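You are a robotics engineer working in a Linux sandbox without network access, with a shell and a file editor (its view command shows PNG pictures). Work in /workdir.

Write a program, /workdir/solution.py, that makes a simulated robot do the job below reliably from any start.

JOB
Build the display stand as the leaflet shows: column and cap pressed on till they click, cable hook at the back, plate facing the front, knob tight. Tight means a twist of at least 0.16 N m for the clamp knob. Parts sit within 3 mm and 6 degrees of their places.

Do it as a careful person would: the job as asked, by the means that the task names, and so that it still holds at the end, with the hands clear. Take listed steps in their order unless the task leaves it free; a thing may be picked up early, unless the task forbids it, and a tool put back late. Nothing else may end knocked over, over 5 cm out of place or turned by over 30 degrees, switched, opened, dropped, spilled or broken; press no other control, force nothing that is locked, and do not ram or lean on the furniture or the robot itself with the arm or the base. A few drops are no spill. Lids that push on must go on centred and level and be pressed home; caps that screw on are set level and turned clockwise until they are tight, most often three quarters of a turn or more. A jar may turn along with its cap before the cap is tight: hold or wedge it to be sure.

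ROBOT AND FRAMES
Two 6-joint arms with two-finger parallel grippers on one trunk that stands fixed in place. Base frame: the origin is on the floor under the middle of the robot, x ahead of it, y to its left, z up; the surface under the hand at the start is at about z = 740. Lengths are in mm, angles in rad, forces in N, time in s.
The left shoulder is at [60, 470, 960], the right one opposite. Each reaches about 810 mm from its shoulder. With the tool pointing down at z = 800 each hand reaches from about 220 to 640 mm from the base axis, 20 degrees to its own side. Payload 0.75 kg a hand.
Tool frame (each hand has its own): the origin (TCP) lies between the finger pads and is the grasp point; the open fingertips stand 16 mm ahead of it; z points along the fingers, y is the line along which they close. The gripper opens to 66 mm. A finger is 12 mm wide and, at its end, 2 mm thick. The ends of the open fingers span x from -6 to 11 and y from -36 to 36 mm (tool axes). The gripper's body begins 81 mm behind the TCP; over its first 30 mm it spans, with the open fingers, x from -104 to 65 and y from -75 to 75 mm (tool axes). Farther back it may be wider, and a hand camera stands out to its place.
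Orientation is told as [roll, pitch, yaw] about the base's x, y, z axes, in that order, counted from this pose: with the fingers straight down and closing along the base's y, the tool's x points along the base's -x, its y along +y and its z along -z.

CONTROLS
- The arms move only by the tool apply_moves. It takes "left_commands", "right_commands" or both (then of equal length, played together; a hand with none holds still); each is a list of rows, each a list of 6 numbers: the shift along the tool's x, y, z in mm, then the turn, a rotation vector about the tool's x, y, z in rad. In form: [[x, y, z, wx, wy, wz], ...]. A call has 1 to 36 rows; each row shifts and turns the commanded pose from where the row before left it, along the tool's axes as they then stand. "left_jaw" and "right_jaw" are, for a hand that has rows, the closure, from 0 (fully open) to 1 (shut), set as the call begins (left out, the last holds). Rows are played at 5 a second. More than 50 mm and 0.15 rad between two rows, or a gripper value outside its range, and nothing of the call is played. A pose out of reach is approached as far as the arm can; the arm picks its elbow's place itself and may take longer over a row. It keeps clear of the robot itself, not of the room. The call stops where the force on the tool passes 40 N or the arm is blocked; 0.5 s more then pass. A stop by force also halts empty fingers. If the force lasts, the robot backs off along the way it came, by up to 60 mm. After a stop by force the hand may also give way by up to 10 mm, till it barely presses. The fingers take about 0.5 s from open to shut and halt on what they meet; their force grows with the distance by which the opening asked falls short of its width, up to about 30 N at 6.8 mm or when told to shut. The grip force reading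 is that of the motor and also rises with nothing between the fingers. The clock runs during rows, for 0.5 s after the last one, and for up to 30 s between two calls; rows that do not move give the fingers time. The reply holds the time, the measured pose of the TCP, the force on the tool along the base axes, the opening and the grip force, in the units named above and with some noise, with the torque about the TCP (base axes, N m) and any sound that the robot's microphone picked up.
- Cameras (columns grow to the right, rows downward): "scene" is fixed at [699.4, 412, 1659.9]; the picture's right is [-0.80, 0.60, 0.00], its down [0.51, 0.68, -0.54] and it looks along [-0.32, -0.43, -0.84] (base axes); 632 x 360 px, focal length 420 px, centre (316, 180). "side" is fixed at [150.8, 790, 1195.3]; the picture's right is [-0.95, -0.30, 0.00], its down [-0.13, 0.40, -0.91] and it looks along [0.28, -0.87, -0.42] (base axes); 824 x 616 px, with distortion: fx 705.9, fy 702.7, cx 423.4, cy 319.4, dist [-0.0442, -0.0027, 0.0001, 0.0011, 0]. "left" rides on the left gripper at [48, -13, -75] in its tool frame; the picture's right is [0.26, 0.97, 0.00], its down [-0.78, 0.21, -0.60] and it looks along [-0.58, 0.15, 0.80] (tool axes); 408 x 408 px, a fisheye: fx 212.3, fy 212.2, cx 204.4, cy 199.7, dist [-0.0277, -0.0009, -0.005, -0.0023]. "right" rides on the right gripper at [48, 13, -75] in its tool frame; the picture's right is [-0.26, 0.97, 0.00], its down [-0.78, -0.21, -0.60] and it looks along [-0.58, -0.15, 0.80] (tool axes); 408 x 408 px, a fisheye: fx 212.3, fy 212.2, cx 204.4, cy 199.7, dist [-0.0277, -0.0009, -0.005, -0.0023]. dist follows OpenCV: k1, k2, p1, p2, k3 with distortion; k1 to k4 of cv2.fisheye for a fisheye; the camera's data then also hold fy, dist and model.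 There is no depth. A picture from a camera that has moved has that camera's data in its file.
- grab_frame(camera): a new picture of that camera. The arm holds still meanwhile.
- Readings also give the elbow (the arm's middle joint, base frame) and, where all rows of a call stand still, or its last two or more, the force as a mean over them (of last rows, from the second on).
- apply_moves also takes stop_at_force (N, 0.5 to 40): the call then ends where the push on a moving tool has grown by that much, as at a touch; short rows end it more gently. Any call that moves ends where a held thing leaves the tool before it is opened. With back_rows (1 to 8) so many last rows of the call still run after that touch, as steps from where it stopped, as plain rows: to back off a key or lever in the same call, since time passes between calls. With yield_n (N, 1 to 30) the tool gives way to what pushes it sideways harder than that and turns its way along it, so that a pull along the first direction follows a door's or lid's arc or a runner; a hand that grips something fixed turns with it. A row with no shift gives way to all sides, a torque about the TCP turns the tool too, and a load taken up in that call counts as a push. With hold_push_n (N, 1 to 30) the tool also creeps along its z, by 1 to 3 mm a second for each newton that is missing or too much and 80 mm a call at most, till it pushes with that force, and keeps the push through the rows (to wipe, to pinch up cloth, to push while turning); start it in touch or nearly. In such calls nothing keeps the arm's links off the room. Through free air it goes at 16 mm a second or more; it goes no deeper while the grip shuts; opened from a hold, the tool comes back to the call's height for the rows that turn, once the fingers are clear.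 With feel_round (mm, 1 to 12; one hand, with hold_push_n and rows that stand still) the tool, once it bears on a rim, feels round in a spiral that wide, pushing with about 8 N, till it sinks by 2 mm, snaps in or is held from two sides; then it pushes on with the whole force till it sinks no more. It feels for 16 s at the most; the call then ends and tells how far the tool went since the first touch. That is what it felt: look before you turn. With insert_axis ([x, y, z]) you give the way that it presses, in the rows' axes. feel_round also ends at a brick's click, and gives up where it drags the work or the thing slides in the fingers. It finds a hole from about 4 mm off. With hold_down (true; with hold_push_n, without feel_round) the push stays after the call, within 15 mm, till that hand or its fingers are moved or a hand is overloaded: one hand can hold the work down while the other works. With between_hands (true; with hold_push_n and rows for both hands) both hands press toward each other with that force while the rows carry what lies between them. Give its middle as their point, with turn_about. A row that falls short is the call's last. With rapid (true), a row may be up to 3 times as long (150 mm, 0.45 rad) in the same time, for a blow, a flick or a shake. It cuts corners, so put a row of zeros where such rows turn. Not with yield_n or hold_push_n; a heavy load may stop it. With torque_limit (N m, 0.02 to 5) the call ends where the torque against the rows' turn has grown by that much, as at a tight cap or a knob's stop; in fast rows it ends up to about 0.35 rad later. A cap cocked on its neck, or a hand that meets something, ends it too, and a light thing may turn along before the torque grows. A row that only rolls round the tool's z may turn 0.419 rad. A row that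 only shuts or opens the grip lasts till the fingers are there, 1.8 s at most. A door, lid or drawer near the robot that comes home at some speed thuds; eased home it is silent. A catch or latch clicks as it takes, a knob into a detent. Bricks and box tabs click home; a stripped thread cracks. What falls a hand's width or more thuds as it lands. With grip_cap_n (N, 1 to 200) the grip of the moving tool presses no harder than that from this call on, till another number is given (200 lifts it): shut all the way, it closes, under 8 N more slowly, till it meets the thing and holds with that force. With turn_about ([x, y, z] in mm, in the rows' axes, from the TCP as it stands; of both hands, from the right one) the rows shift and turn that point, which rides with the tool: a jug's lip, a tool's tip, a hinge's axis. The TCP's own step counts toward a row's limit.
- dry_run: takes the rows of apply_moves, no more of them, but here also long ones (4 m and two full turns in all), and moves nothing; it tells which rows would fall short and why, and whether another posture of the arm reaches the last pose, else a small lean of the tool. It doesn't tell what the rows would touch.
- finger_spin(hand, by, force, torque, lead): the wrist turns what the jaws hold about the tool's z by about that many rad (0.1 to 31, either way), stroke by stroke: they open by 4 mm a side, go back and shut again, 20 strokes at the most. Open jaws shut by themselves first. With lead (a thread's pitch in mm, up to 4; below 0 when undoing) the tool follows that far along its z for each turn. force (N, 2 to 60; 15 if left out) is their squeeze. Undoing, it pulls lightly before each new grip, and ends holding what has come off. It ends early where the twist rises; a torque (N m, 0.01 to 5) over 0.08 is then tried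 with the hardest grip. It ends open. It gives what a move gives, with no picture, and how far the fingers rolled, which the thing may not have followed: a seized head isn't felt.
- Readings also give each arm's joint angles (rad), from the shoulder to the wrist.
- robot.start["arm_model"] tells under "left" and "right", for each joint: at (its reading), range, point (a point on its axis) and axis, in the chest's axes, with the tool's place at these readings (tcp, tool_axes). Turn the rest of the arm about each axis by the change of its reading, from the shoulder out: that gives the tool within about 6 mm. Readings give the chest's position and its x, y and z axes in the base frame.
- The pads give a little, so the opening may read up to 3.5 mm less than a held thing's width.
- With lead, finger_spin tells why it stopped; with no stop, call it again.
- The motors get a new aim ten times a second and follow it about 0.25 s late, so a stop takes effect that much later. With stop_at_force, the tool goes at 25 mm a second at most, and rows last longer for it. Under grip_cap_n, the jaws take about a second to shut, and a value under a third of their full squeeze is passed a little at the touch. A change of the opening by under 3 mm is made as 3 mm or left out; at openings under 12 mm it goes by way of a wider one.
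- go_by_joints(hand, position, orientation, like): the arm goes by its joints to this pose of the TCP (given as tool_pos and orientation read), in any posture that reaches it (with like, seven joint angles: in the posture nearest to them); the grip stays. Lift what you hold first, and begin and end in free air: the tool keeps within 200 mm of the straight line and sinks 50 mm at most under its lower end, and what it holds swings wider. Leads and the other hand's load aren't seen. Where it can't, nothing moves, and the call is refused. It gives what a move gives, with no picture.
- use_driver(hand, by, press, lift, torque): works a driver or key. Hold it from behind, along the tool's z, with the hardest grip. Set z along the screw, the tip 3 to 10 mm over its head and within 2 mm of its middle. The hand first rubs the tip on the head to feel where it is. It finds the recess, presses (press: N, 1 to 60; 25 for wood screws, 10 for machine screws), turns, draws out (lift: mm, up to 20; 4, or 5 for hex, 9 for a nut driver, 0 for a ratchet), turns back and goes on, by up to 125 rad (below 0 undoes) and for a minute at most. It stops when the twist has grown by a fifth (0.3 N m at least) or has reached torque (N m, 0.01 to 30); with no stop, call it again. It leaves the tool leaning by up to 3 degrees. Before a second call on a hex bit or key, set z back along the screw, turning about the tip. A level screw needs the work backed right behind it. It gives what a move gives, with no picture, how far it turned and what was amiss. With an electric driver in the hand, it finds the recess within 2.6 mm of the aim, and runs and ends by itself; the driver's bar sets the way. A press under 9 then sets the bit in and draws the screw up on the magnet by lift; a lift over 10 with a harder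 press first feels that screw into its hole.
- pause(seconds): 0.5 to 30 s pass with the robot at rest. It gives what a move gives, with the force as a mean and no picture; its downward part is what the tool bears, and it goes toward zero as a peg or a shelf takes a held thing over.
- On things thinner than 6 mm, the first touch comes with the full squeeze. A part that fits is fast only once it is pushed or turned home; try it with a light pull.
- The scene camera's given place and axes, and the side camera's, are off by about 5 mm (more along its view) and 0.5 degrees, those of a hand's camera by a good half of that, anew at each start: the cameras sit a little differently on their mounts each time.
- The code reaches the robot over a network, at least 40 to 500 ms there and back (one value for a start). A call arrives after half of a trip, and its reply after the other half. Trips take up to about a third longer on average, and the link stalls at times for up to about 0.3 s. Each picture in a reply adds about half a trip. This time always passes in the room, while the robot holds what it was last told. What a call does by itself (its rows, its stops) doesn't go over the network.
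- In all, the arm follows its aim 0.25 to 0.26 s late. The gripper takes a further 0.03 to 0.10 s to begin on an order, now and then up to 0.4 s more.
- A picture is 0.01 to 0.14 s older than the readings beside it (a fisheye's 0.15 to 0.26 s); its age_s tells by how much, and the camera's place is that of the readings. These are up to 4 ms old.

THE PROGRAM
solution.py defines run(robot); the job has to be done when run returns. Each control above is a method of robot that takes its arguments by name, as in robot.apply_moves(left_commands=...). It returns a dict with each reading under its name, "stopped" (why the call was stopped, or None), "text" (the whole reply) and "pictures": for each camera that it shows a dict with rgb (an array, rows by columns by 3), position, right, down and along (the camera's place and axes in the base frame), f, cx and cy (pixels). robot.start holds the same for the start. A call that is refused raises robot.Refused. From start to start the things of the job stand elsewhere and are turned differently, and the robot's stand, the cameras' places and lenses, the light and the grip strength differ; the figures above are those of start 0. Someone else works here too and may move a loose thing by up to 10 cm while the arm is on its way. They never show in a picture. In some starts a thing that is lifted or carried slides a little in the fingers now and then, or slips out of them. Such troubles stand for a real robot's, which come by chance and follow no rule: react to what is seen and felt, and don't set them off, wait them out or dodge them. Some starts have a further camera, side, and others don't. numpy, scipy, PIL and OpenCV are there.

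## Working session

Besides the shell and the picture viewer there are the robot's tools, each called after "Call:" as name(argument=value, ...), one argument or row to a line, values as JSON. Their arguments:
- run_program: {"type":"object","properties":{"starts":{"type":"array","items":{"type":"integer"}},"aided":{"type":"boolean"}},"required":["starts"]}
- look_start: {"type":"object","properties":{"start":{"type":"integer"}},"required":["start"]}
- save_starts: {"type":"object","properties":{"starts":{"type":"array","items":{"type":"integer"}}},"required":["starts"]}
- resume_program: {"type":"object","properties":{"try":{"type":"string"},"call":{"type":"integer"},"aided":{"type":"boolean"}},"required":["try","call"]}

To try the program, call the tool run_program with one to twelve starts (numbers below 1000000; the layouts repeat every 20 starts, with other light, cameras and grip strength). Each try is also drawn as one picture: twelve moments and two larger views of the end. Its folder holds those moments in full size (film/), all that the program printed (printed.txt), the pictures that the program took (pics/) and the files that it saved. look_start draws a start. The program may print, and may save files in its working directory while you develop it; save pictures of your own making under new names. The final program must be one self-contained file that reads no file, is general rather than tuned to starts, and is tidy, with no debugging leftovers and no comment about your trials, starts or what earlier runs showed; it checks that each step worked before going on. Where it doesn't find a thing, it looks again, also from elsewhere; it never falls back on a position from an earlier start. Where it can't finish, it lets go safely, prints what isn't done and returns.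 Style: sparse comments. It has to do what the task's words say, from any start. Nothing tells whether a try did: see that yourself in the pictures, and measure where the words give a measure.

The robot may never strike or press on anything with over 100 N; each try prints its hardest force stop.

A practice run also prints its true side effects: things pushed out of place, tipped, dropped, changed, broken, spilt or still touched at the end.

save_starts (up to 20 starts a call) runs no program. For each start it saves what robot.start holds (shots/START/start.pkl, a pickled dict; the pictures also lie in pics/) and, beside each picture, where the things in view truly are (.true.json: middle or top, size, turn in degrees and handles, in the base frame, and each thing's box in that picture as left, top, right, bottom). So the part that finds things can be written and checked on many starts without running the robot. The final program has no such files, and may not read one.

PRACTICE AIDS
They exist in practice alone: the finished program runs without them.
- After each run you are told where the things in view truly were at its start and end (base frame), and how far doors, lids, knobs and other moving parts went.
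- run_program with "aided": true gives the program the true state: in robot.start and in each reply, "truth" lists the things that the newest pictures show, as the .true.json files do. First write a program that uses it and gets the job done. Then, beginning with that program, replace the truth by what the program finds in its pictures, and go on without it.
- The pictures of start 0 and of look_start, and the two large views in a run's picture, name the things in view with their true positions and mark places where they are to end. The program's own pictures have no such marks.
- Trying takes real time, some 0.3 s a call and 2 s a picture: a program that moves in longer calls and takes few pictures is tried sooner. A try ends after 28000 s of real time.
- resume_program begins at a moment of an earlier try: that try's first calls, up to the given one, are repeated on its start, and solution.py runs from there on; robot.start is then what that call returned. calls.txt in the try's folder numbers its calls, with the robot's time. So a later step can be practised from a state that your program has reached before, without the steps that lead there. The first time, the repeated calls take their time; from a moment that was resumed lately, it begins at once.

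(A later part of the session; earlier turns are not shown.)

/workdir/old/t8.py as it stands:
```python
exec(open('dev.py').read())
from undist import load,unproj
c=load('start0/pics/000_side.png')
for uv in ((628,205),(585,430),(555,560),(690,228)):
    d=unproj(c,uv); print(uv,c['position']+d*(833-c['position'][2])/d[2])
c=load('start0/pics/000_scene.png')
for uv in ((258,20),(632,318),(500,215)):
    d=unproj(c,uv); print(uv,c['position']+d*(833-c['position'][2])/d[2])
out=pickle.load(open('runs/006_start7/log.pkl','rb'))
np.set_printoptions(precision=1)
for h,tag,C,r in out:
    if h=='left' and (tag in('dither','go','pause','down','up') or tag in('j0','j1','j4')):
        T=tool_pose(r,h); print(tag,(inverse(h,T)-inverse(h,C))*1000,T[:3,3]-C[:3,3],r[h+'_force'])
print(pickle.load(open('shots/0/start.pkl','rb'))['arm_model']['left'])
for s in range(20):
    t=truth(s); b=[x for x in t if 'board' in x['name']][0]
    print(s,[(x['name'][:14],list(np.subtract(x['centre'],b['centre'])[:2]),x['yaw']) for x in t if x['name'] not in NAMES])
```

```bash
cd /workdir; cat src/work.py
```

```text
# Looking at things and handling them

PARK = (290, 340, 1020, 0, 0)
LOOKOUTS = np.array([(420, 40, 1010, 0.7, 0.15), (360, 110, 1010, 0.5, -0.2), (530, 180, 1010, 0, 0.2),
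                     (530, 330, 1010, -0.6, -0.2), (380, 280, 1010, 0.9, -0.1), PARK])
# Parts that are easy to tell come first
SEARCH_ORDER = (["foot"], ["arm", "plate", "knob", "clip", "boot", "cap"], ["washer", "spacer", "spacer", "column"])


class Missing(Trouble):
    def __init__(self, thing):
        super().__init__(f"the {thing.kind} is not where it was")
        self.thing = thing


def posture(arm, x, outward, z, yaw, slant):
    side = SIDE[arm.name]
    return inverse(arm.name, aim([x, -side * outward, z], side * yaw, slant))


class Worker:
    def __init__(self, robot):
        self.robot, self.belief = robot, Belief()
        self.scene = Scene(self.belief)
        self.arms = [Arm(robot, self.belief, name) for name in SIDE]
        self.planner = Planner(self.scene, self.arms)
        self.views, self.mishaps = [], 0
        for arm, partner in itertools.permutations(self.arms):
            arm.partner = partner

    def park(self, arm):
        if norm(arm.q - posture(arm, *PARK)) > 0.1:
            self.scene.travel(arm, posture(arm, *PARK))

    def go(self, arm, q, opening=None):
        self.park(arm.partner)
        self.scene.travel(arm, q, opening)

    def shoot(self, arm, keep=False):
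        while self.views and not keep:
            self.views.pop().node.forget()
        for thing in self.scene.things:
            if thing.rest is not None:
                thing.fade(thing.rest, PLAY[thing.kind], 0.85)
        self.views.append(arm.picture())
        self.views[-1].screens = bodies(arm.partner)
        return self.views[-1]

    def look(self, arm, *doubtful):
        """Fits the estimates to a new picture. The doubtful things may have shifted, and have to be seen."""
        scene, view = self.scene, self.shoot(arm)
        self.belief.absorb([scene.sight(view, t) for t in scene.things if t.root() not in doubtful])
        for thing in [thing for thing in doubtful if scene.refit(view, thing) < 0.36]:
            raise Missing(thing)
        return view

    def search(self, groups, rests):
        """Looks over the table, and then again from elsewhere, till a part of each listed kind is found."""
        scene, views = self.scene, []
        for lap in range(2):
            for arm, lookout in itertools.product(self.arms, LOOKOUTS):
                q = posture(arm, *lookout + lap * scene.random.uniform(-1, 1, 5) * [50, 50, 30, 0.5, 0.15])
                if np.isfinite(strain(q)) and scene.gap(arm, q[None], hand_cloud(OPEN, arm.held), scene.obstacles()) > 20:
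                    self.go(arm, q, None if arm.held else OPEN)
                    if scene.anchor(self.shoot(arm, bool(views))):
                        views.append(self.views[-1])
            for on_foot in (False, True) if views else ():
                groups = [scene.find(kinds, views, rests, on_foot) for kinds in groups if kinds]
                if not any(groups):
                    return
                rests = all_rests

    def reach(self, arm, part, tool, width):
        """Brings the fingers to a pose in a part's frame, checking on the way that the part is still there."""
        planned = part.where() @ tool
        self.go(arm, arm.solve(backed(planned, APPROACH)), min(width + SLACK, OPEN) if width else 0)
        self.look(arm, part.root())
        if norm(difference(planned, part.where() @ tool) * spread_of(1, 50)) > 15:
            raise Trouble(f"the {part.kind} has shifted")
        arm.straight(backed(part.where() @ tool, 22), 12)
        self.look(arm, part.root())
        arm.settle(backed(part.where() @ tool, 22), 2.5)
        arm.straight(part.where() @ tool, 6, learn=False)

    def grasp(self, arm, part, tool, width):
        self.reach(arm, part, tool, width)
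        if arm.settle(part.where() @ tool, 1.8) > 4.5:
            raise Trouble(f"the fingers did not get round the {part.kind}")
        arm.grip(0)
        if not width - 5 < arm.width < width + 4:
            raise Trouble(f"the fingers did not shut on the {part.kind}")

    def pick(self, arm, part, tool, width):
        self.grasp(arm, part, tool, width)
        part.hand_to(arm, np.zeros(6))
        part.loosen(spread_of(1.2, 0.03), tool @ pose(PAD))
        arm.held, arm.held_width = part, arm.width
        self.mishaps, self.planner.tried = 0, []
        centred = spread_of([99, 0.4, 99], [0.02, 9, 0.02 if TURNS[part.kind] < 12 else 9])
        self.belief.update([Tie(lambda: part.guess() @ tool @ pose(PAD), pose(PAD), centred)], (1, 1))
        arm.straight(raised(arm.where(), LIFT), 8)
        self.look(arm, part)

    def put(self, arm, spot):
        part = arm.held
        self.go(arm, arm.solve(raised(spot, LIFT) @ inv(part.T)))
        with contextlib.suppress(Missing):
            self.look(arm, part)
        arm.straight(raised(spot, 6) @ inv(part.T))
        arm.settle(raised(spot, 6) @ inv(part.T), 3)
        arm.straight(raised(spot, -1.5) @ inv(part.T), 2, learn=False)
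        part.hand_to(None, spread_of(1, 0.02))
        self.scene.level(part)
        self.let_go(arm)

    def let_go(self, arm):
        arm.held = None
        arm.relax()
        arm.grip(min(arm.width + SLACK + 2, OPEN))
        self.scene.withdraw(arm)

    def rake(self, arm, part, tool, pull):
        """Draws a ring along by the shut fingertips in its bore."""
        self.reach(arm, part, tool, 0)
        G = part.where() @ tool
        arm.settle(G, 2, TIP)
        for beyond in (14, 0):
            arm.straight(pose(pull + beyond * unit(pull)) @ G, 5, learn=False)
        part.become(pose(pull) @ part.T, spread_of([4, 4, 3], [0.05, 0.05, 0.15]))
        self.scene.withdraw(arm)
        self.look(arm, part)

    def drag(self, arm, foot, tool, path):
        """Slides the foot by its stub."""
        self.grasp(arm, foot, tool, HOLDS["foot"][0][1])
        path = foot.T @ inv(path[0]) @ path
        poses, force = np.concatenate([line(a, b, 3) for a, b in zip(path @ tool, path[1:] @ tool)]), 4.0
        for _ in range(30):
            here = arm.where()[:3, 3]
            k = norm(poses[:, :3, 3] - here).argmin()
            G = poses[min(k + 5, len(poses) - 1)]
            if k >= len(poses) - 2 or force > 30 or arm.exert(G, [force * unit((G[:3, 3] - here) * [1, 1, 0])] * 2, PAD):
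                break
            force += 0.25 * np.clip(norm(G[:3, 3] - here) - norm(arm.where()[:3, 3] - here) - 2, -8, 12)
        arm.relax()
        T = arm.where() @ inv(tool)
        foot.become(pose(lift(T[:2, 3], BOARD_TOP), rz(heading(T))), spread_of([3, 3, 0.3], [0.003, 0.003, 0.08]))
        self.scene.board.loosen(spread_of([1.5, 1.5, 0], [0, 0, 0.005]))
        self.let_go(arm)
        self.look(arm, foot)

    def recover(self, trouble):
        """Frees the hands after a trouble, and forgets what has turned out wrong."""
        self.mishaps += 1
        for arm in self.arms:
            if arm.held:
                arm.play([arm.command] * 3, check=False)
            if arm.lost_hold():
                self.scene.lose(arm.held)
                arm.held = None
            if self.scene.gap(arm, arm.q[None], hand_cloud(arm.width, arm.held), self.scene.obstacles()) < 12:
                self.scene.withdraw(arm) if arm.held else self.let_go(arm)
        if isinstance(trouble, Missing) and not trouble.thing.parent:
            self.find_again(trouble.thing)

    def find_again(self, thing):
        """Searches for a thing that has been moved; what is on it goes with it."""
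        scene = self.scene
        if not any(arm.held for arm in self.arms):
            arm, q = self.planner.choose_view(thing)
            self.go(arm, q, OPEN)
            with contextlib.suppress(Missing):
                return self.look(arm, thing)
        family = [t for t in scene.things if t.root() is thing]
        scene.things = [t for t in scene.things if t not in family]
        known = scene.parts(thing.kind)
        try:
            self.search([[thing.kind]], all_rests)
        finally:
            for found in [t for t in scene.parts(thing.kind) if t not in known]:
                thing.become(found.guess(), np.zeros(6))
                scene.lose(found)
            scene.things += family

    def persist(self, advance, tries):
        """Works on, recovering from each trouble, till advance reports that it is through."""
        last = None
        for _ in range(tries):
            try:
                if last:
                    trouble, last = last, None
                    self.recover(trouble)
                if advance():
                    return
            except Trouble as trouble:
                print(f"Trouble: {trouble}.")
                last = trouble
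        raise Defeat(last or "it did not work after many tries")
```

```bash
cd /workdir; cat src/job.py; cat exp/dbg.py exp/ck.py exp/util.py
```

```text
# The job

CLICKING = ("column", "cap")
PRESSES = (10, 15, 19, 22, 25, 28, 31, 34)
# Feeling for the post would swing these thin rings round in the fingers, so they are first set down anew this often
PECKS = {"boot": 4, "clip": 2}
PITCH, STROKE, KNOB_OPENING, KNOB_GRIP = 1.25, 2.4, 40.0, 22.0
TIGHT = 0.34


class Job(Worker):
    def __init__(self, robot):
        super().__init__(robot)
        self.steps, self.done, self.site = make_steps(), 0, pose()

    def run(self):
        try:
            self.persist(self.survey, 2)
            self.build()
        except (Defeat, self.robot.Refused) as reason:
            print(f"Giving up: {reason}. Not done: {', '.join(step.kind for step in self.steps[self.done:])}.")
        self.clear_hands()

    def build(self):
        for step in self.steps[self.done:]:
            self.persist(functools.partial(self.advance, step), 30)
            print(f"The {step.kind} is on.")
            self.done += 1

    def clear_hands(self):
        for arm in self.arms:
            try:
                self.recover(None)
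                if arm.held:
                    spot = self.planner.choose_spot(self.step_of(arm.held), arm)[1]
                    self.let_go(arm) if spot is None else self.put(arm, spot)
                self.park(arm)
            except (Trouble, self.robot.Refused) as trouble:
                print(f"The {arm.name} hand may not be clear: {trouble}.")

    def part(self, kind):
        return self.scene.parts(kind)[0]

    def step_of(self, part):
        return next(step for step in self.steps if step.kind == part.kind and step.part in (None, part))

    def holder(self):
        return next((arm for arm in self.arms if arm.held), None)

    def survey(self):
        self.park(self.arms[0])
        self.search(SEARCH_ORDER, usual_rests)
        if not self.scene.parts("foot"):
            raise Trouble("the foot was not found")
        self.scene.furnish()
        return True

    def advance(self, step):
        """Takes a step one stage further. Returns whether it is complete."""
        arm = self.holder()
        if step.part:
            return self.secure(step)
        if step.kind == "column" and norm((self.part("foot").T - self.site)[:3, 3]) > 20:
            self.draw_near()
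        elif not arm:
            self.fetch(step)
        elif arm.held.kind != step.kind:
            self.set_down(arm)
        else:
            self.deliver(step, arm)
        return False

    def draw_near(self):
        """Slides the foot to where both hands can work on it, after clearing its way."""
        foot = self.part("foot")
        plan = self.planner.choose_drag(foot, self.steps)
        if not plan:
            self.site = foot.T
            return
        arm, tool, path, blockers, whole_way = plan
        keep_clear = [(foot.shape, T) for T in whole_way[::-3]]
        for part in [holder.held for holder in self.arms if holder.held] + blockers:
            if not part.parent:
                hand, grip, width = self.planner.choose_pick(self.step_of(part), part, keep_clear)
                self.pick(hand, part, grip, width)
            self.set_down(part.parent, keep_clear)
        self.drag(arm, foot, tool, path)

    def set_down(self, arm, keep_clear=()):
        spot = self.planner.choose_spot(self.step_of(arm.held), arm, keep_clear)[1]
        if spot is None:
            raise Trouble(f"there is no room to put the {arm.held.kind} down")
        self.put(arm, spot)

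    def fetch(self, step):
        parts = [part for part in self.scene.parts(step.kind) if not part.parent]
        if len(parts) < sum(later.kind == step.kind for later in self.steps[self.done:]):
            return self.seek(step)
        for part in parts:
            with contextlib.suppress(OutOfReach):
                arm, tool, width = self.planner.choose_pick(step, part)
                return self.pick(arm, part, tool, width)
        if step.kind not in RINGS or lean(part.T) > 0.3:
            self.find_again(part)
            raise OutOfReach(f"neither hand can get at the {step.kind}")
        arm, tool, pull = self.planner.choose_rake(part)
        self.rake(arm, part, tool, pull)

    def seek(self, step):
        """Looks for a missing part by turns on its post, onto which it may have dropped, and on the table."""
        step.searches += 1
        if step.searches > 8:
            raise Defeat(f"the {step.kind} was not found")
        if step.searches % 2:
            step.part = Thing(self.belief, step.kind, step.rest, np.zeros(6), self.part(step.base))
            step.part.rest_at(step.rest)
            self.scene.things.append(step.part)
        else:
            self.search([[step.kind]], all_rests)

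    def deliver(self, step, arm):
        """Installs the part in the hand, or puts it down where it can be taken in a better way."""
        cost, seat, low = self.planner.choose_seat(step, arm)
        cost += 3 * max(self.mishaps - 1, 0)
        if cost > step.detour() + 0.5:
            other, spot = self.planner.choose_spot(step, arm)
            if spot is not None and other + step.detour() <= cost:
                step.regrasps += 1
                return self.put(arm, spot)
        if not np.isfinite(cost):
            raise Trouble(f"the {step.kind} can neither be installed nor put down")
        self.install(step, arm, seat, low)

    def install(self, step, arm, seat, low):
        part, base = arm.held, self.part(step.base)
        arm.heard = ""
        self.thread(arm, base, seat, step.entry)
        G, origin = raised(base.where() @ seat, low) @ inv(part.T), part.T[:3, 3]
        step.part, part.parent, arm.held = part, base, None
        part.rest_at(step.rest)
        if step.kind != "knob":
            self.lead_down(arm, G, origin)
        if step.kind in CLICKING:
            step.fast = self.press(arm, G, origin)
        self.let_go(arm)

    def thread(self, arm, base, seat, entry):
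        """Gets the part in the hand onto the tip of its post."""
        part, planned, misses = arm.held, arm.held.T, 0

        def goal(height):
            return raised(base.where() @ seat, height) @ inv(part.T)

        def offset():
            return difference(base.where() @ seat, part.where())

        def entered():
            if offset()[2] < entry - 3.5:
                self.look(arm, part)
            return offset()[2] < entry - 3.5 and norm(offset()[:2]) < 4 and norm(offset()[3:5]) < 0.1

        self.go(arm, arm.solve(goal(entry + HOVER)))
        for _ in range(9):
            self.look(arm, part, base.root())
            if norm(difference(planned, part.T)[3:]) > 0.15:
                raise Trouble(f"the {part.kind} has swung round in the fingers")
            near = norm(offset()[:2]) < 5
            arm.settle(goal(entry + 8), 1.2, part.T[:3, 3])
            if near and norm(offset()[:2]) < 2.5:
                arm.straight(goal(max(entry - 11, 0)), 4, learn=False)
                if entered():
                    return
                misses += 1
                if misses > PECKS.get(part.kind, 0) and norm(offset()[3:5]) < 0.1:
                    arm.feel_for_hole()
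                    if entered():
                        return
            if offset()[2] < entry + 4:
                arm.straight(raised(arm.where(), entry + HOVER - offset()[2]))
        raise Trouble(f"the {part.kind} does not go onto its place")

    def lead_down(self, arm, G, point):
        arm.straight(G, learn=False)
        for force in (6, 12):
            if (arm.where() - G)[2, 3] > 6:
                arm.exert(G, [-force * UP] * 2, point)

    def press(self, arm, G, point):
        """Pushes down ever harder, till a click is heard."""
        for force in PRESSES:
            if "snap" in arm.heard or arm.exert(G, [-force * UP] * 2, point):
                break
        arm.relax()
        return "snap" in arm.heard

    def inspect(self, step):
        """Looks at a part on its post. Returns how high it is over its seat, or None if it is not there."""
        part = step.part
        turns = np.arange(-0.7, 0.51, 0.05) if step.kind == "plate" else [0.0]
        poses = [raised(step.rest, height) @ pose(R=rz(turn)) for height in np.arange(0, step.entry, 1.5) for turn in turns]
        for attempt in range(3):
            arm, q = self.planner.choose_view(part, attempt > 0)
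            self.go(arm, q, OPEN)
            if self.scene.choose_fit(self.look(arm, part.root()), part, poses):
                return part.T[2, 3] - step.seat[2, 3]
        return None

    def secure(self, step):
        """Checks a part on its post and works on what is amiss. Returns whether all is well."""
        part, height = step.part, self.inspect(step)
        if height is None:
            self.scene.lose(part)
            step.part, step.fast = None, False
            raise Trouble(f"the {step.kind} is not on its post")
        if step.kind == "knob":
            return self.clamp(step, height)
        if step.kind in CLICKING and not step.fast:
            self.press_with_tips(step)
        elif not step.fast and height > (6 if step.base == "arm" else 3) + step.pushes:
            self.push_home(step)
        else:
            part.rest_at(step.rest @ pose(R=rz(heading(inv(step.rest) @ part.T) * (step.kind == "plate"))))
            return True
        return False

    def press_with_tips(self, step):
        point = [14.6, 0, COLUMN_LENGTH] if step.kind == "column" else [0, 0, 18]
        tools = [turn @ aim(point, 0, slant) @ pose(-TIP) for turn in turns_of(step.kind) for slant in np.arange(0, 0.9, 0.1)]
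        arm, tool, _ = self.planner.choose_touch(step.part, tools, 0)
        arm.heard = ""
        self.reach(arm, step.part, tool, 0)
        step.fast = self.press(arm, step.part.where() @ tool, TIP)
        self.scene.withdraw(arm)

    def push_home(self, step):
        """Takes hold of a part that is stuck on its post, and leads it down."""
        part, grasps = step.part, all_grasps(step.kind)
        fit, low = step.fit(grasps)
        usable = np.isfinite(fit) & (grasps.width == grasps.width[0])
        step.pushes += 1
        arm, tool, width = self.planner.choose_touch(part, grasps.tool[usable], grasps.width[0])
        self.grasp(arm, part, tool, width)
        lowest = low[norm(difference(tool, grasps.tool)).argmin()]
        height = min(lowest, part.T[2, 3] - step.seat[2, 3])
        self.lead_down(arm, raised(part.parent.where() @ step.seat, height - 3) @ tool, PAD)
        part.rest_at(step.rest)
        self.let_go(arm)

    # The knob

    def clamp(self, step, height):
        plate = self.part("plate")
        if not step.fast:
            self.tighten(step, height)
            return False
        if self.inspect(self.step_of(plate)) is None:
            raise Trouble("the plate cannot be seen")
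        askew = wrap(heading(plate.where()) - heading(self.part("foot").T))
        if abs(askew) < 0.055:
            return True
        self.slacken(step)
        self.swivel(plate, 0.03 - askew)
        return False

    def at_knob(self, arm, height, roll, above=0.0):
        """The joint readings that put the pads round the knob and the roll axis on the stud, or the hand above that."""
        middle = apply(self.part("arm").where() @ self.steps[-1].seat, (KNOB_GRIP + height + above) * UP)
        x, y, _ = middle - shoulder(arm.name)
        G = aim(middle, np.arctan2(y, x), above / 200) @ arm.flange.T @ arm.drift.T
        return np.r_[arm.solve(G)[:5], SIDE[arm.name] * roll]

    def come_to_knob(self, height, roll):
        arm = min(self.arms, key=lambda a: strain(self.at_knob(a, height, 0), True))
        self.go(arm, self.at_knob(arm, height, roll, 50), KNOB_OPENING + 4)
        for above in (20, 0):
            self.look(arm, self.part("foot"))
            arm.straight(arm.links(self.at_knob(arm, height, roll, above))[1], 5)
        return arm

    def hold_knob(self, arm, height, roll):
        arm.settle(arm.links(self.at_knob(arm, height, roll))[1], 1.5, PAD * UP)
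        arm.grip(0)
        if not 26 < arm.width < 34:
            raise Trouble("the fingers did not shut on the knob")

    def tighten(self, step, height):
        arm = self.come_to_knob(height, -STROKE)
        for _ in range(13):
            self.hold_knob(arm, height, -STROKE)
            if arm.roll(2 * STROKE - 0.3, 0.3 if height > 3.5 else 0.13, torque_limit=0.25) and self.twist_home(arm):
                step.fast, height = True, 0
                break
            turned = SIDE[arm.name] * arm.q[5] + STROKE
            height = max(height - PITCH * turned / (2 * np.pi), 0)
            arm.grip(KNOB_OPENING)
            arm.roll(-turned, 0.4)
        step.part.rest_at(raised(step.rest, height))
        self.let_go(arm)

    def twist_home(self, arm):
        """Turns on in small steps till the twist tells that the knob is tight."""
        arm.relax()
        for turn in [0.05] + [0.03] * 12:
            arm.roll(turn, 0.1)
            if arm.twist > TIGHT:
                return True
        return False

    def slacken(self, step):
        arm = self.come_to_knob(0, 1.0)
        self.hold_knob(arm, 0, 1.0)
        step.fast = False
        arm.roll(-2.0, 0.13)
        self.let_go(arm)

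    def swivel(self, plate, angle):
        """Turns the plate on the stud by the top edge of its blade."""
        tools = [aim([46.6, 0, 52], yaw, slant) @ pose(-PAD) for yaw in (np.pi / 2, -np.pi / 2) for slant in np.arange(-0.4, 0.7, 0.1)]
        goal = plate.T @ pose(R=rz(angle))
        arm, tool, width = self.planner.choose_touch(plate, tools, 3.2)
        self.grasp(arm, plate, tool, width)
        plate.rest_at(goal)
        arm.straight(plate.where() @ tool, 2, learn=False)
        arm.settle(plate.where() @ tool, 1.0)
        self.let_go(arm)


def run(robot):
    Job(robot).run()
import time
CUR={}; LOG=[]; T0=time.time(); FROM=None; SNAP=True
def pr(*a): print(f'[{JOB.robot.n}]',*a,flush=True)
def fmt(T): return f'({T[0,3]:.1f},{T[1,3]:.1f},{T[2,3]:.1f} y{np.degrees(heading(T)):.1f} t{np.degrees(lean(T)):.1f})'
def f6(d): return '['+' '.join(f'{x:.1f}' for x in d*spread_of(1,57.3))+']'
def overlay(view,items,scale=2,gamma=0.7):
    im=cv2.resize((255*(view.rgb/255.)**gamma).astype(np.uint8),None,fx=scale,fy=scale,interpolation=cv2.INTER_CUBIC)
    for shape,X,others in items:
        p,t,m,w,c=view.edges(shape,X,others)
        if not len(p): continue
        uv,n,J=view.linearise(X,p,t,m); o,st=view.search(uv,n,1)
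        for q,a,b in zip(uv,o,st):
            cv2.circle(im,tuple(((q+0.5)*scale*16-8).astype(int)),12,(0,255,0) if abs(a)<0.8 and b>0.3 else (255,0,255),-1,cv2.LINE_AA,4)
    return im
def snap(view,things,tag):
    im=overlay(view,[(t.shape,inv(view.node.T)@t.where(),[(o.shape,o.where()) for o in things if o is not t]) for t in things])
    cv2.imwrite(f'v{JOB.robot.n:04d}_{tag}.jpg',im[...,::-1])
def wrap_method(cls,name,before=None,after=None):
    f=getattr(cls,name)
    def g(s,*a,**k):
        m=before(s,*a,**k) if before else None
        r=f(s,*a,**k)
        if after: after(r,m,s,*a,**k)
        return r
    setattr(cls,name,g)
def true_of(kind,near):
    c=[t for t in JOB.robot.truth or [] if NAMES.get(t['name'],[0])[0]==kind]
    if not c: return ''
    t=min(c,key=lambda t:norm(t['centre']-near[:3,3])); return f"true{t['centre']} y{t['yaw']-90:.0f} t{t['tilt']} mine{apply(near,NAMES[t['name']][1]).round(0)}"
def _refit(r,m,s,view,thing):
    pr(f'    refit {thing.kind} {r:.2f} moved {f6(difference(m,thing.T))}')
    CUR['tag']=thing.kind
wrap_method(Scene,'refit',lambda s,v,t:t.T,_refit)
def _cf(r,m,s,view,thing,*a):
    pr(f'    seen on post {thing.kind} {r:.2f} {fmt(thing.T)}',true_of(thing.kind,thing.where())); snap(view,s.things,'post_'+thing.kind)
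wrap_method(Scene,'choose_fit',None,_cf)
wrap_method(Scene,'find',None,lambda r,m,s,kinds,views,*a:pr('  find',kinds,len(views),'views; missing',r))
def _call(r,m,s,control,**o):
    for l in r['text'].split('\n'):
        if not l.startswith(('t:','left_','right_','chest','stops so far')) and 'joints allow' not in l and l.strip(): pr('   >>',l[:200])
wrap_method(Arm,'call',None,_call)
def _settle(r,m,s,G,*a,**k): pr(f'    settle {r:.1f} in {JOB.robot.n-m} calls {f6(difference(G,s.where()))}')
wrap_method(Arm,'settle',lambda s,*a,**k:JOB.robot.n,_settle)
wrap_method(Worker,'reach',lambda s,arm,part,tool,w:pr(f'  reach {arm.name} {part.kind} at {fmt(part.where())} tilt {np.degrees(tilt(part.where()@tool)):.0f} q {arm.solve(part.where()@tool)}',true_of(part.kind,part.where())))
wrap_method(Worker,'pick',None,lambda r,m,s,arm,part,tool,w:pr(f'  picked width {arm.width} off {f6(difference(pose(PAD),part.T@tool@pose(PAD)))}'))
wrap_method(Worker,'put',lambda s,arm,spot:pr('  put',fmt(spot)))
wrap_method(Worker,'drag',lambda s,arm,foot,tool,path:pr('  drag',fmt(path[0]),fmt(path[-1])),lambda r,m,s,arm,foot,*a:pr('  dragged',fmt(foot.T),true_of('foot',foot.T)))
def _inst(s,step,arm,seat,low): CUR.update(step=step,seat=seat); pr(f'  install {step.kind} {arm.name} low {low:.0f} entry {step.entry:.0f} tilt {np.degrees(tilt(s.part(step.base).where()@seat@inv(arm.held.T))):.0f}')
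wrap_method(Job,'install',_inst,lambda r,m,s,*a:CUR.clear())
_look0=Worker.look
def _look(s,arm,*d):
    try: return _look0(s,arm,*d)
    finally:
        snap(s.views[-1],s.scene.things,d[0].kind if d else 'x')
        if 'step' in CUR and arm.held: pr('     on seat',f6(difference(s.part(CUR['step'].base).where()@CUR['seat'],arm.held.where())))
Worker.look=_look
wrap_method(Arm,'exert',None,lambda r,m,s,G,forces,*a,**k:pr(f'    exert {norm(forces[0]):.0f} d {(s.where()-G)[:3,3].round(1)} F {JOB.robot.last[s.name+"_force"]}'))
wrap_method(Arm,'roll',None,lambda r,m,arm,a,st,**k:pr(f'    roll {a:.2f} to {arm.q[5]:.2f} twist {arm.twist} w {arm.width} {r}'))
wrap_method(Arm,'learn',None,lambda r,m,arm,short,side:pr(f'        learn {arm.name[0]} short {(1e3*short).round()} side {side.round(1)} bias {(1e3*arm.bias).round()} lag {(1e3*arm.lag).round()}'))
wrap_method(Arm,'grip',None,lambda r,m,arm,o:pr(f'    grip {o:.0f} -> {arm.width}'))
wrap_method(Arm,'feel_for_hole',lambda arm:pr('    feel'))
wrap_method(Worker,'rake',lambda s,arm,part,tool,pull:pr('  rake',pull),lambda r,m,s,arm,part,*a:pr('  raked',fmt(part.T),true_of(part.kind,part.T)))
wrap_method(Worker,'find_again',lambda s,t:pr('  find_again',t.kind))
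wrap_method(Job,'push_home',lambda s,t:pr('  push_home',t.kind))
wrap_method(Job,'press_with_tips',lambda s,t:pr('  press_with_tips',t.kind))
wrap_method(Job,'seek',lambda s,t:pr('  seek',t.kind))
wrap_method(Room,'withdraw',lambda s,a:pr('    withdraw',a.name))
def _anch(r,m,s,view): pr('    anchor',r)
wrap_method(Scene,'anchor',None,_anch)
def _surv(r,m,s):
    for t in s.scene.things: pr('   ',t.kind,fmt(t.T),true_of(t.kind,t.T))
wrap_method(Job,'survey',None,_surv)
wrap_method(Job,'twist_home',None,lambda r,m,s,arm:pr(f'    twist_home {r} {arm.q[5]:.2f} twist {arm.twist}'))
wrap_method(Job,'swivel',lambda s,p,a:pr(f'  swivel {np.degrees(a):.1f}'))
class Stop(Exception): pass
TROUBLES=[0]; MOST=9
def _rec(s,t):
    TROUBLES[0]+=t is not None
    if TROUBLES[0]>MOST: raise Stop()
wrap_method(Worker,'recover',_rec)
def _adv(s,*a):
    name=a[0].kind if a else 'near'; ck_save(s,name); pr('==',name,f'real {time.time()-T0:.0f} sim {JOB.robot.t:.0f}')
wrap_method(Job,'advance',_adv)
def run(robot):
    try: run2(robot)
    except Stop: print('STOPPED: too many troubles')
def run2(robot):
    global JOB
    if FROM:
        JOB=ck_load(robot,FROM)
        try: JOB.build()
        except Defeat as t: print('gave up',t)
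        JOB.clear_hands()
    else:
        JOB=Job(Counter(robot)); JOB.run()
    pr('end',f'real {time.time()-T0:.0f}')
import pickle,io,os
class Counter:
    def __init__(s,robot,n=0): s.__dict__.update(r=robot,n=n,start=robot.start,Refused=robot.Refused,truth=robot.start.get('truth'),last=robot.start,t=0)
    def __getattr__(s,k):
        f=getattr(s.r,k)
        def g(**o):
            r=f(**o); s.n+=1; s.last=r; s.t=r.get('t',s.t)
            if 'truth' in r and r.get('pictures'): s.truth=r['truth']
            return r
        return g
def ck_save(job,name):
    robot=job.robot; ids={id(v):k for k,v in SHAPES.items()}
    class P(pickle.Pickler):
        def persistent_id(self,o):
            if isinstance(o,type) and globals().get(o.__name__) is o: return ('class',o.__name__)
            if o is robot: return ('robot',0)
            if id(o) in ids: return ('shape',ids[id(o)])
    with open(f'ck_{robot.n:04d}_{name}.pkl','wb') as f: P(f).dump(job)
def ck_load(robot,path):
    robot=Counter(robot,int(os.path.basename(path).split('_')[1]))
    class U(pickle.Unpickler):
        def persistent_load(self,p): return globals()[p[1]] if p[0]=='class' else robot if p[0]=='robot' else SHAPES[p[1]]
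    return U(open(path,'rb')).load()
import pickle,time
np.set_printoptions(suppress=True,linewidth=170,precision=2)
NAMES={'display stand foot':('foot',(55,0,28)),'column boot':('boot',(0,0,10)),'cable clip':('clip',(-14,0,7)),'height spacer':('spacer',(0,0,17.5)),'stand arm':('arm',(29.5,0,39.5)),'swivel washer':('washer',(0,0,2.5)),'mounting plate':('plate',(18,0,13)),'stand column':('column',(0,0,100)),'clamp knob':('knob',(0,0,8.5)),'column cap':('cap',(0,0,9)),'cream parts board':('board',(0,0,26))}
def true_things(tl):
    out=[]
    for t in tl:
        if t['name'] not in NAMES: continue
        n,c=NAMES[t['name']]; R=rz(np.radians(t['yaw']-90))
        if n=='plate': R=R@ry(np.radians(3))
        T=pose(np.array(t['centre'])-R@c,R)
        if n not in('plate','washer') and not t['tilt']: T[2,3]=748 if n=='board' else t['foot_top_z'][0]
        out.append((n,T,t['tilt']))
    return out
```

```bash
cd /workdir; cat t25.py; echo ------; cat t23.py; echo -----; cat t8.py; echo ----; cat rp.py; echo ---; cat t21.py; nproc
```

```text
exec(open('t21.py').read().replace("if __name__=='__main__'","if 0"))
C=[('7',329,(332,334)),('7',340,(340,342)),('13',332,(335,337)),('13',341,(341,343)),('14',386,(389,391)),('14',397,(397,399)),('14',404,(407,409)),('14',414,(414,416)),('16',266,(268,270)),('16',275,(275,277)),('5',282,(285,287)),('5',293,(293,295))]
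S=[]
for r,c,ns in C:
    run='025_start'+r
    for n in ns:
        job=load(f'runs/{run}/ck_{c:04d}_cap.pkl')
        for a in job.arms: a.calibrated=True; a.adrift=False
        cap=job.part('cap'); arm=at2(job,run,n)
        if not cap.parent: arm.width=49.
        if (r,c)==('7',340): cap.T=moved(cap.T,-np.array([-0.3,3.8,-4.9,-5.8/57.3,0.3/57.3,0]))
        view=job.shoot(arm); view.screens=[]
        job.belief.absorb([job.scene.sight(view,t) for t in job.scene.things if t is not cap])
        if (r,c)!=('7',340): job.scene.refit(view,cap)
        cap.loosen(spread_of(1,0.02))
        S.append((job,view,cap,job.belief.save(),f'{r}-{n}'))
def model(pw=28,pl=8,ch=1.5,bw=37,br=3.7,H=18,hs=15.5,tp=2.5,pr=1):
    s=Shape()
    s.prism(square(pw-2*ch,pr),pr,0,ch,taper=-ch,fillet=0.1,rims=(0.5,0),sides=0); s.prism(square(pw,pr),pr,ch,pl,fillet=0.1,rims=(0.5,0))
    s.prism(square(bw,br),br,pl,hs,fillet=0.1); s.prism(square(bw,br),br,hs,H,taper=tp,fillet=0.1,rims=(0,0.7),sides=0)
    return s.done()
def rate(show=False,**k):
    sh=model(**k); tot=0; sc=[]; ims=[]
    for job,view,cap,sv,tag in S:
        job.belief.restore(sv); cap.shape=sh; s=job.scene.sight(view,cap); job.belief.update([s],(4,3.5,3,2.5,2,1.5,1,1)); tot+=s.support-0.3*s.count; sc.append(s.score)
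        if show:
            uv=(view.project(apply(inv(view.node.T)@cap.where(),sh.centre))*3).astype(int); im=np.pad(draw(view,[cap],3),((200,200),(200,200),(0,0)))[uv[1]+80:uv[1]+320,uv[0]+20:uv[0]+380].copy(); cv2.putText(im,tag,(5,15),0,.5,(255,255,0)); ims.append(im)
    if show: sheet(ims,4,'pics/a.png')
    return tot,np.mean(sc)
best=dict(pw=28,pl=8,ch=1.5,bw=37,br=3.7,H=18,hs=15.5,tp=2.0); print(rate(**best))
for rep in range(3):
  for k in best:
    vs=[best[k]+d for d in (-1,-0.4,0,0.4,1) if best[k]+d>0.2]
    R=[rate(**{**best,k:v}) for v in vs]; best[k]=vs[np.argmax([r[0] for r in R])]; print(k,[(round(v,1),round(r[0])) for v,r in zip(vs,R)],flush=True)
print(best,rate(True,**best))
------
exec(open('rp.py').read())
from scipy.spatial import cKDTree
def pts(scene,view,thing,skip=None):
    X=inv(view.node.T)@thing.where()
    p,t,m,w,c=view.edges(thing.shape,X,[(o.shape,o.where()) for o in scene.things if o is not thing and o is not skip])
    if not len(p): return np.zeros((0,3)),np.zeros((0,2)),np.zeros(0),np.zeros(0)
    uv,n,J=view.linearise(X,p,t,m); o,st=view.search(uv,n,1)
    return apply(X,p+0.5*m),uv,w,st*np.exp(-0.5*(o/0.8)**2)
def stats(job,step):
    scene,view,part=job.scene,job.views[-1],step.part
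    turns = np.arange(-0.7, 0.51, 0.05) if step.kind == "plate" else [0.0]
    poses = [raised(step.rest, height) @ pose(R=rz(turn)) for height in np.arange(0, step.entry, 1.5) for turn in turns]
    old=scene.choose_fit(view,part,poses); scan=Scan(view)
    if not old:
        return 'none'
    P,uv,w,s=[np.concatenate(x) for x in zip(*[pts(scene,view,t,part) for t in scene.things if t is not part])]
    X=inv(part.where())@view.node.T
    hid=part.shape.blocked(apply(X,P),X[:3,3],-1)
    _,u2,w2,s2=pts(scene,view,part)
    dup=cKDTree(uv[~hid]).query(u2)[0]<1.8
    rate=Pattern([scan],part.kind,part.where()).rate(part.where()[None])[0]
    return f'h {part.T[2,3]-step.seat[2,3]:5.1f} old {old:.2f} n {w2.sum():4.0f} nodup {(w2*s2)[~dup].sum()/(w2[~dup].sum()+3):.2f} hidden n {w[hid].sum():4.0f} s {(w*s)[hid].sum()/(w[hid].sum()+1e-9):.2f} rate {rate}'
for f in sorted(glob.glob('old/ck_0000_025*')):
    job=load(f); step=job.steps[job.done]; tag=f[16:-4]
    absent=(tag.startswith('start2-') and step.kind=='spacer') or (tag.startswith('start3-') and step.kind=='washer') or tag in('start7-166','start7-168','start7-170')
    print('A' if absent else 'P',step.kind,tag,stats(job,step),flush=True)
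    if not absent and job.done<9:
        step.part.rest_at(step.rest); step=job.steps[job.done+1]
        step.part = Thing(job.belief, step.kind, step.rest, np.zeros(6), job.part(step.base) if step.base!='arm' else [t for t in job.scene.parts('arm')][0])
        step.part.rest_at(step.rest)
        job.scene.things=[t for t in job.scene.things if t.parent or t.kind!=step.kind]+[step.part]
        print('A',step.kind,tag,stats(job,step),flush=True)
-----
exec(open('t6.py').read().replace("if __name__=='__main__'","if 0"))
KINDS=['arm','plate','knob','clip','boot','cap','washer','spacer','spacer','column']
def err(kind,T,TT):
    B=[U for n,U,t in TT if n=='board'][0]; T=B@inv(sc.board.T)@T
    return min(((norm(apply(T,SHAPES[kind].centre)-apply(U,SHAPES[kind].centre))),t,np.degrees(wrap(heading(T)-heading(U),2*np.pi/TURNS[kind]))) for n,U,t in TT+[(kind,pose(),0)] if n==kind)
V_=os.environ.get('V')
for s in map(int,sys.argv[1:]):
    t0=time.time(); sc,V,ok,TT=prep(s)
    V=[v for v,o in zip(V,ok) if o]
    t1=time.time()
    m=[];C=[];Lg=[];Ro=[]
    for K in (['foot'],KINDS[:6],KINDS[6:]): m+=sc.find(K,V); C+=sc.cands; Lg+=sc.log; Ro+=sc.rough
    print('==',s,round(t1-t0,1),round(time.time()-t1,1),'missing',m)
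    print('  rough',' '.join(k+':'+','.join(f'{c[2]:.2f}'+('*' if err(k,c[1],TT)[0]<10 else '') for c in [c for c in Ro if c[0]==k]) for k in TURNS))
    if V_:
      for c in C:
        e=err(c[0],c[1],TT)
        print(f'  {c[0]:7s} merit {c[2]:.2f}',c[3],f'err {e[0]:.0f} {e[1]} {e[2]:.0f}')
    print('   ',' '.join(f'{k}:{m:.2f}/{sh:.2f}'+(lambda e:f'[!{e[0]:.0f},t{e[1]},{e[2]:.0f}]' if e[0]>3 or (abs(e[2])>4 and TURNS[k]<24) else '')(err(k,T,TT)) for k,T,m,sh in Lg),flush=True)
----
exec(open('ld.py').read())
import undist
def picture(run,n):
    d=glob.glob(f'runs/{run}*')[0]
    grabs=[int(l.split()[0]) for l in open(d+'/calls.txt') if 'grab_frame' in l]
    F=[f for f in sorted(glob.glob(d+'/pics/*.png'),key=lambda f:int(f.split('/')[-1].split('_')[0])) if not f.split('/')[-1].startswith('000_')]
    f=F[grabs.index(n)]; return f.split('_')[-1][:-4],undist.load(f)
def at(job,run,n):
    name,pic=picture(run,n); arm=[a for a in job.arms if a.name==name][0]
    arm.angles=inverse(name,camera_pose(pic)@inv(arm.given_mount))
    job.robot.__dict__['grab_frame']=lambda camera:{'pictures':{name:pic}}
    return arm
src=open('exp/dbg.py').read()
exec(src[src.index('def fmt'):src.index('def snap')])
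def draw(view,things,scale=2): return overlay(view,[(t.shape,inv(view.node.T)@t.where(),[(o.shape,o.where()) for o in things if o is not t]) for t in things],scale)
---
# dataset: states just before choose_fit
exec(open('rp.py').read())
import re
def cases():
    for d in sorted(glob.glob('runs/025_start*')):
        run=d.split('/')[1]
        cks=sorted((int(f.split('_')[-2]),f) for f in glob.glob(d+'/ck_*.pkl'))
        last=None
        for l in open(d+'/printed.txt'):
            m=re.match(r'\[(\d+)\]     seen on post (\w+) ([\d.]+) (\(.*?\)) ?(.*)',l)
            if m:
                n=int(m[1]); c=[x for x in cks if x[0]<n][-1]
                yield run,n,m[2],float(m[3]),m[4],m[5],c
def prepare(run,n,ck):
    job=load(ck)
    for a in job.arms: a.calibrated=True; a.adrift=False
    arm=at(job,run+'/',n) if 0 else at2(job,run,n)
    if arm.partner.held is None: arm.partner.angles=posture(arm.partner,*PARK); arm.partner.reading=forward(arm.partner.name,arm.partner.angles)
    arm.width=OPEN
    return job,arm
def at2(job,run,n):
    d='runs/'+run
    grabs=[int(l.split()[0]) for l in open(d+'/calls.txt') if 'grab_frame' in l]
    F=[f for f in sorted(glob.glob(d+'/pics/*.png'),key=lambda f:int(f.split('/')[-1].split('_')[0])) if not f.split('/')[-1].startswith('000_')]
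    f=F[grabs.index(n)]; name,pic=f.split('_')[-1][:-4],undist.load(f)
    arm=[a for a in job.arms if a.name==name][0]
    arm.angles=inverse(name,camera_pose(pic)@inv(arm.given_mount))
    job.robot.__dict__['grab_frame']=lambda camera:{'pictures':{name:pic}}
    return arm
if __name__=='__main__':
    for c in cases(): print(*c[:6],c[6][0])
2
```

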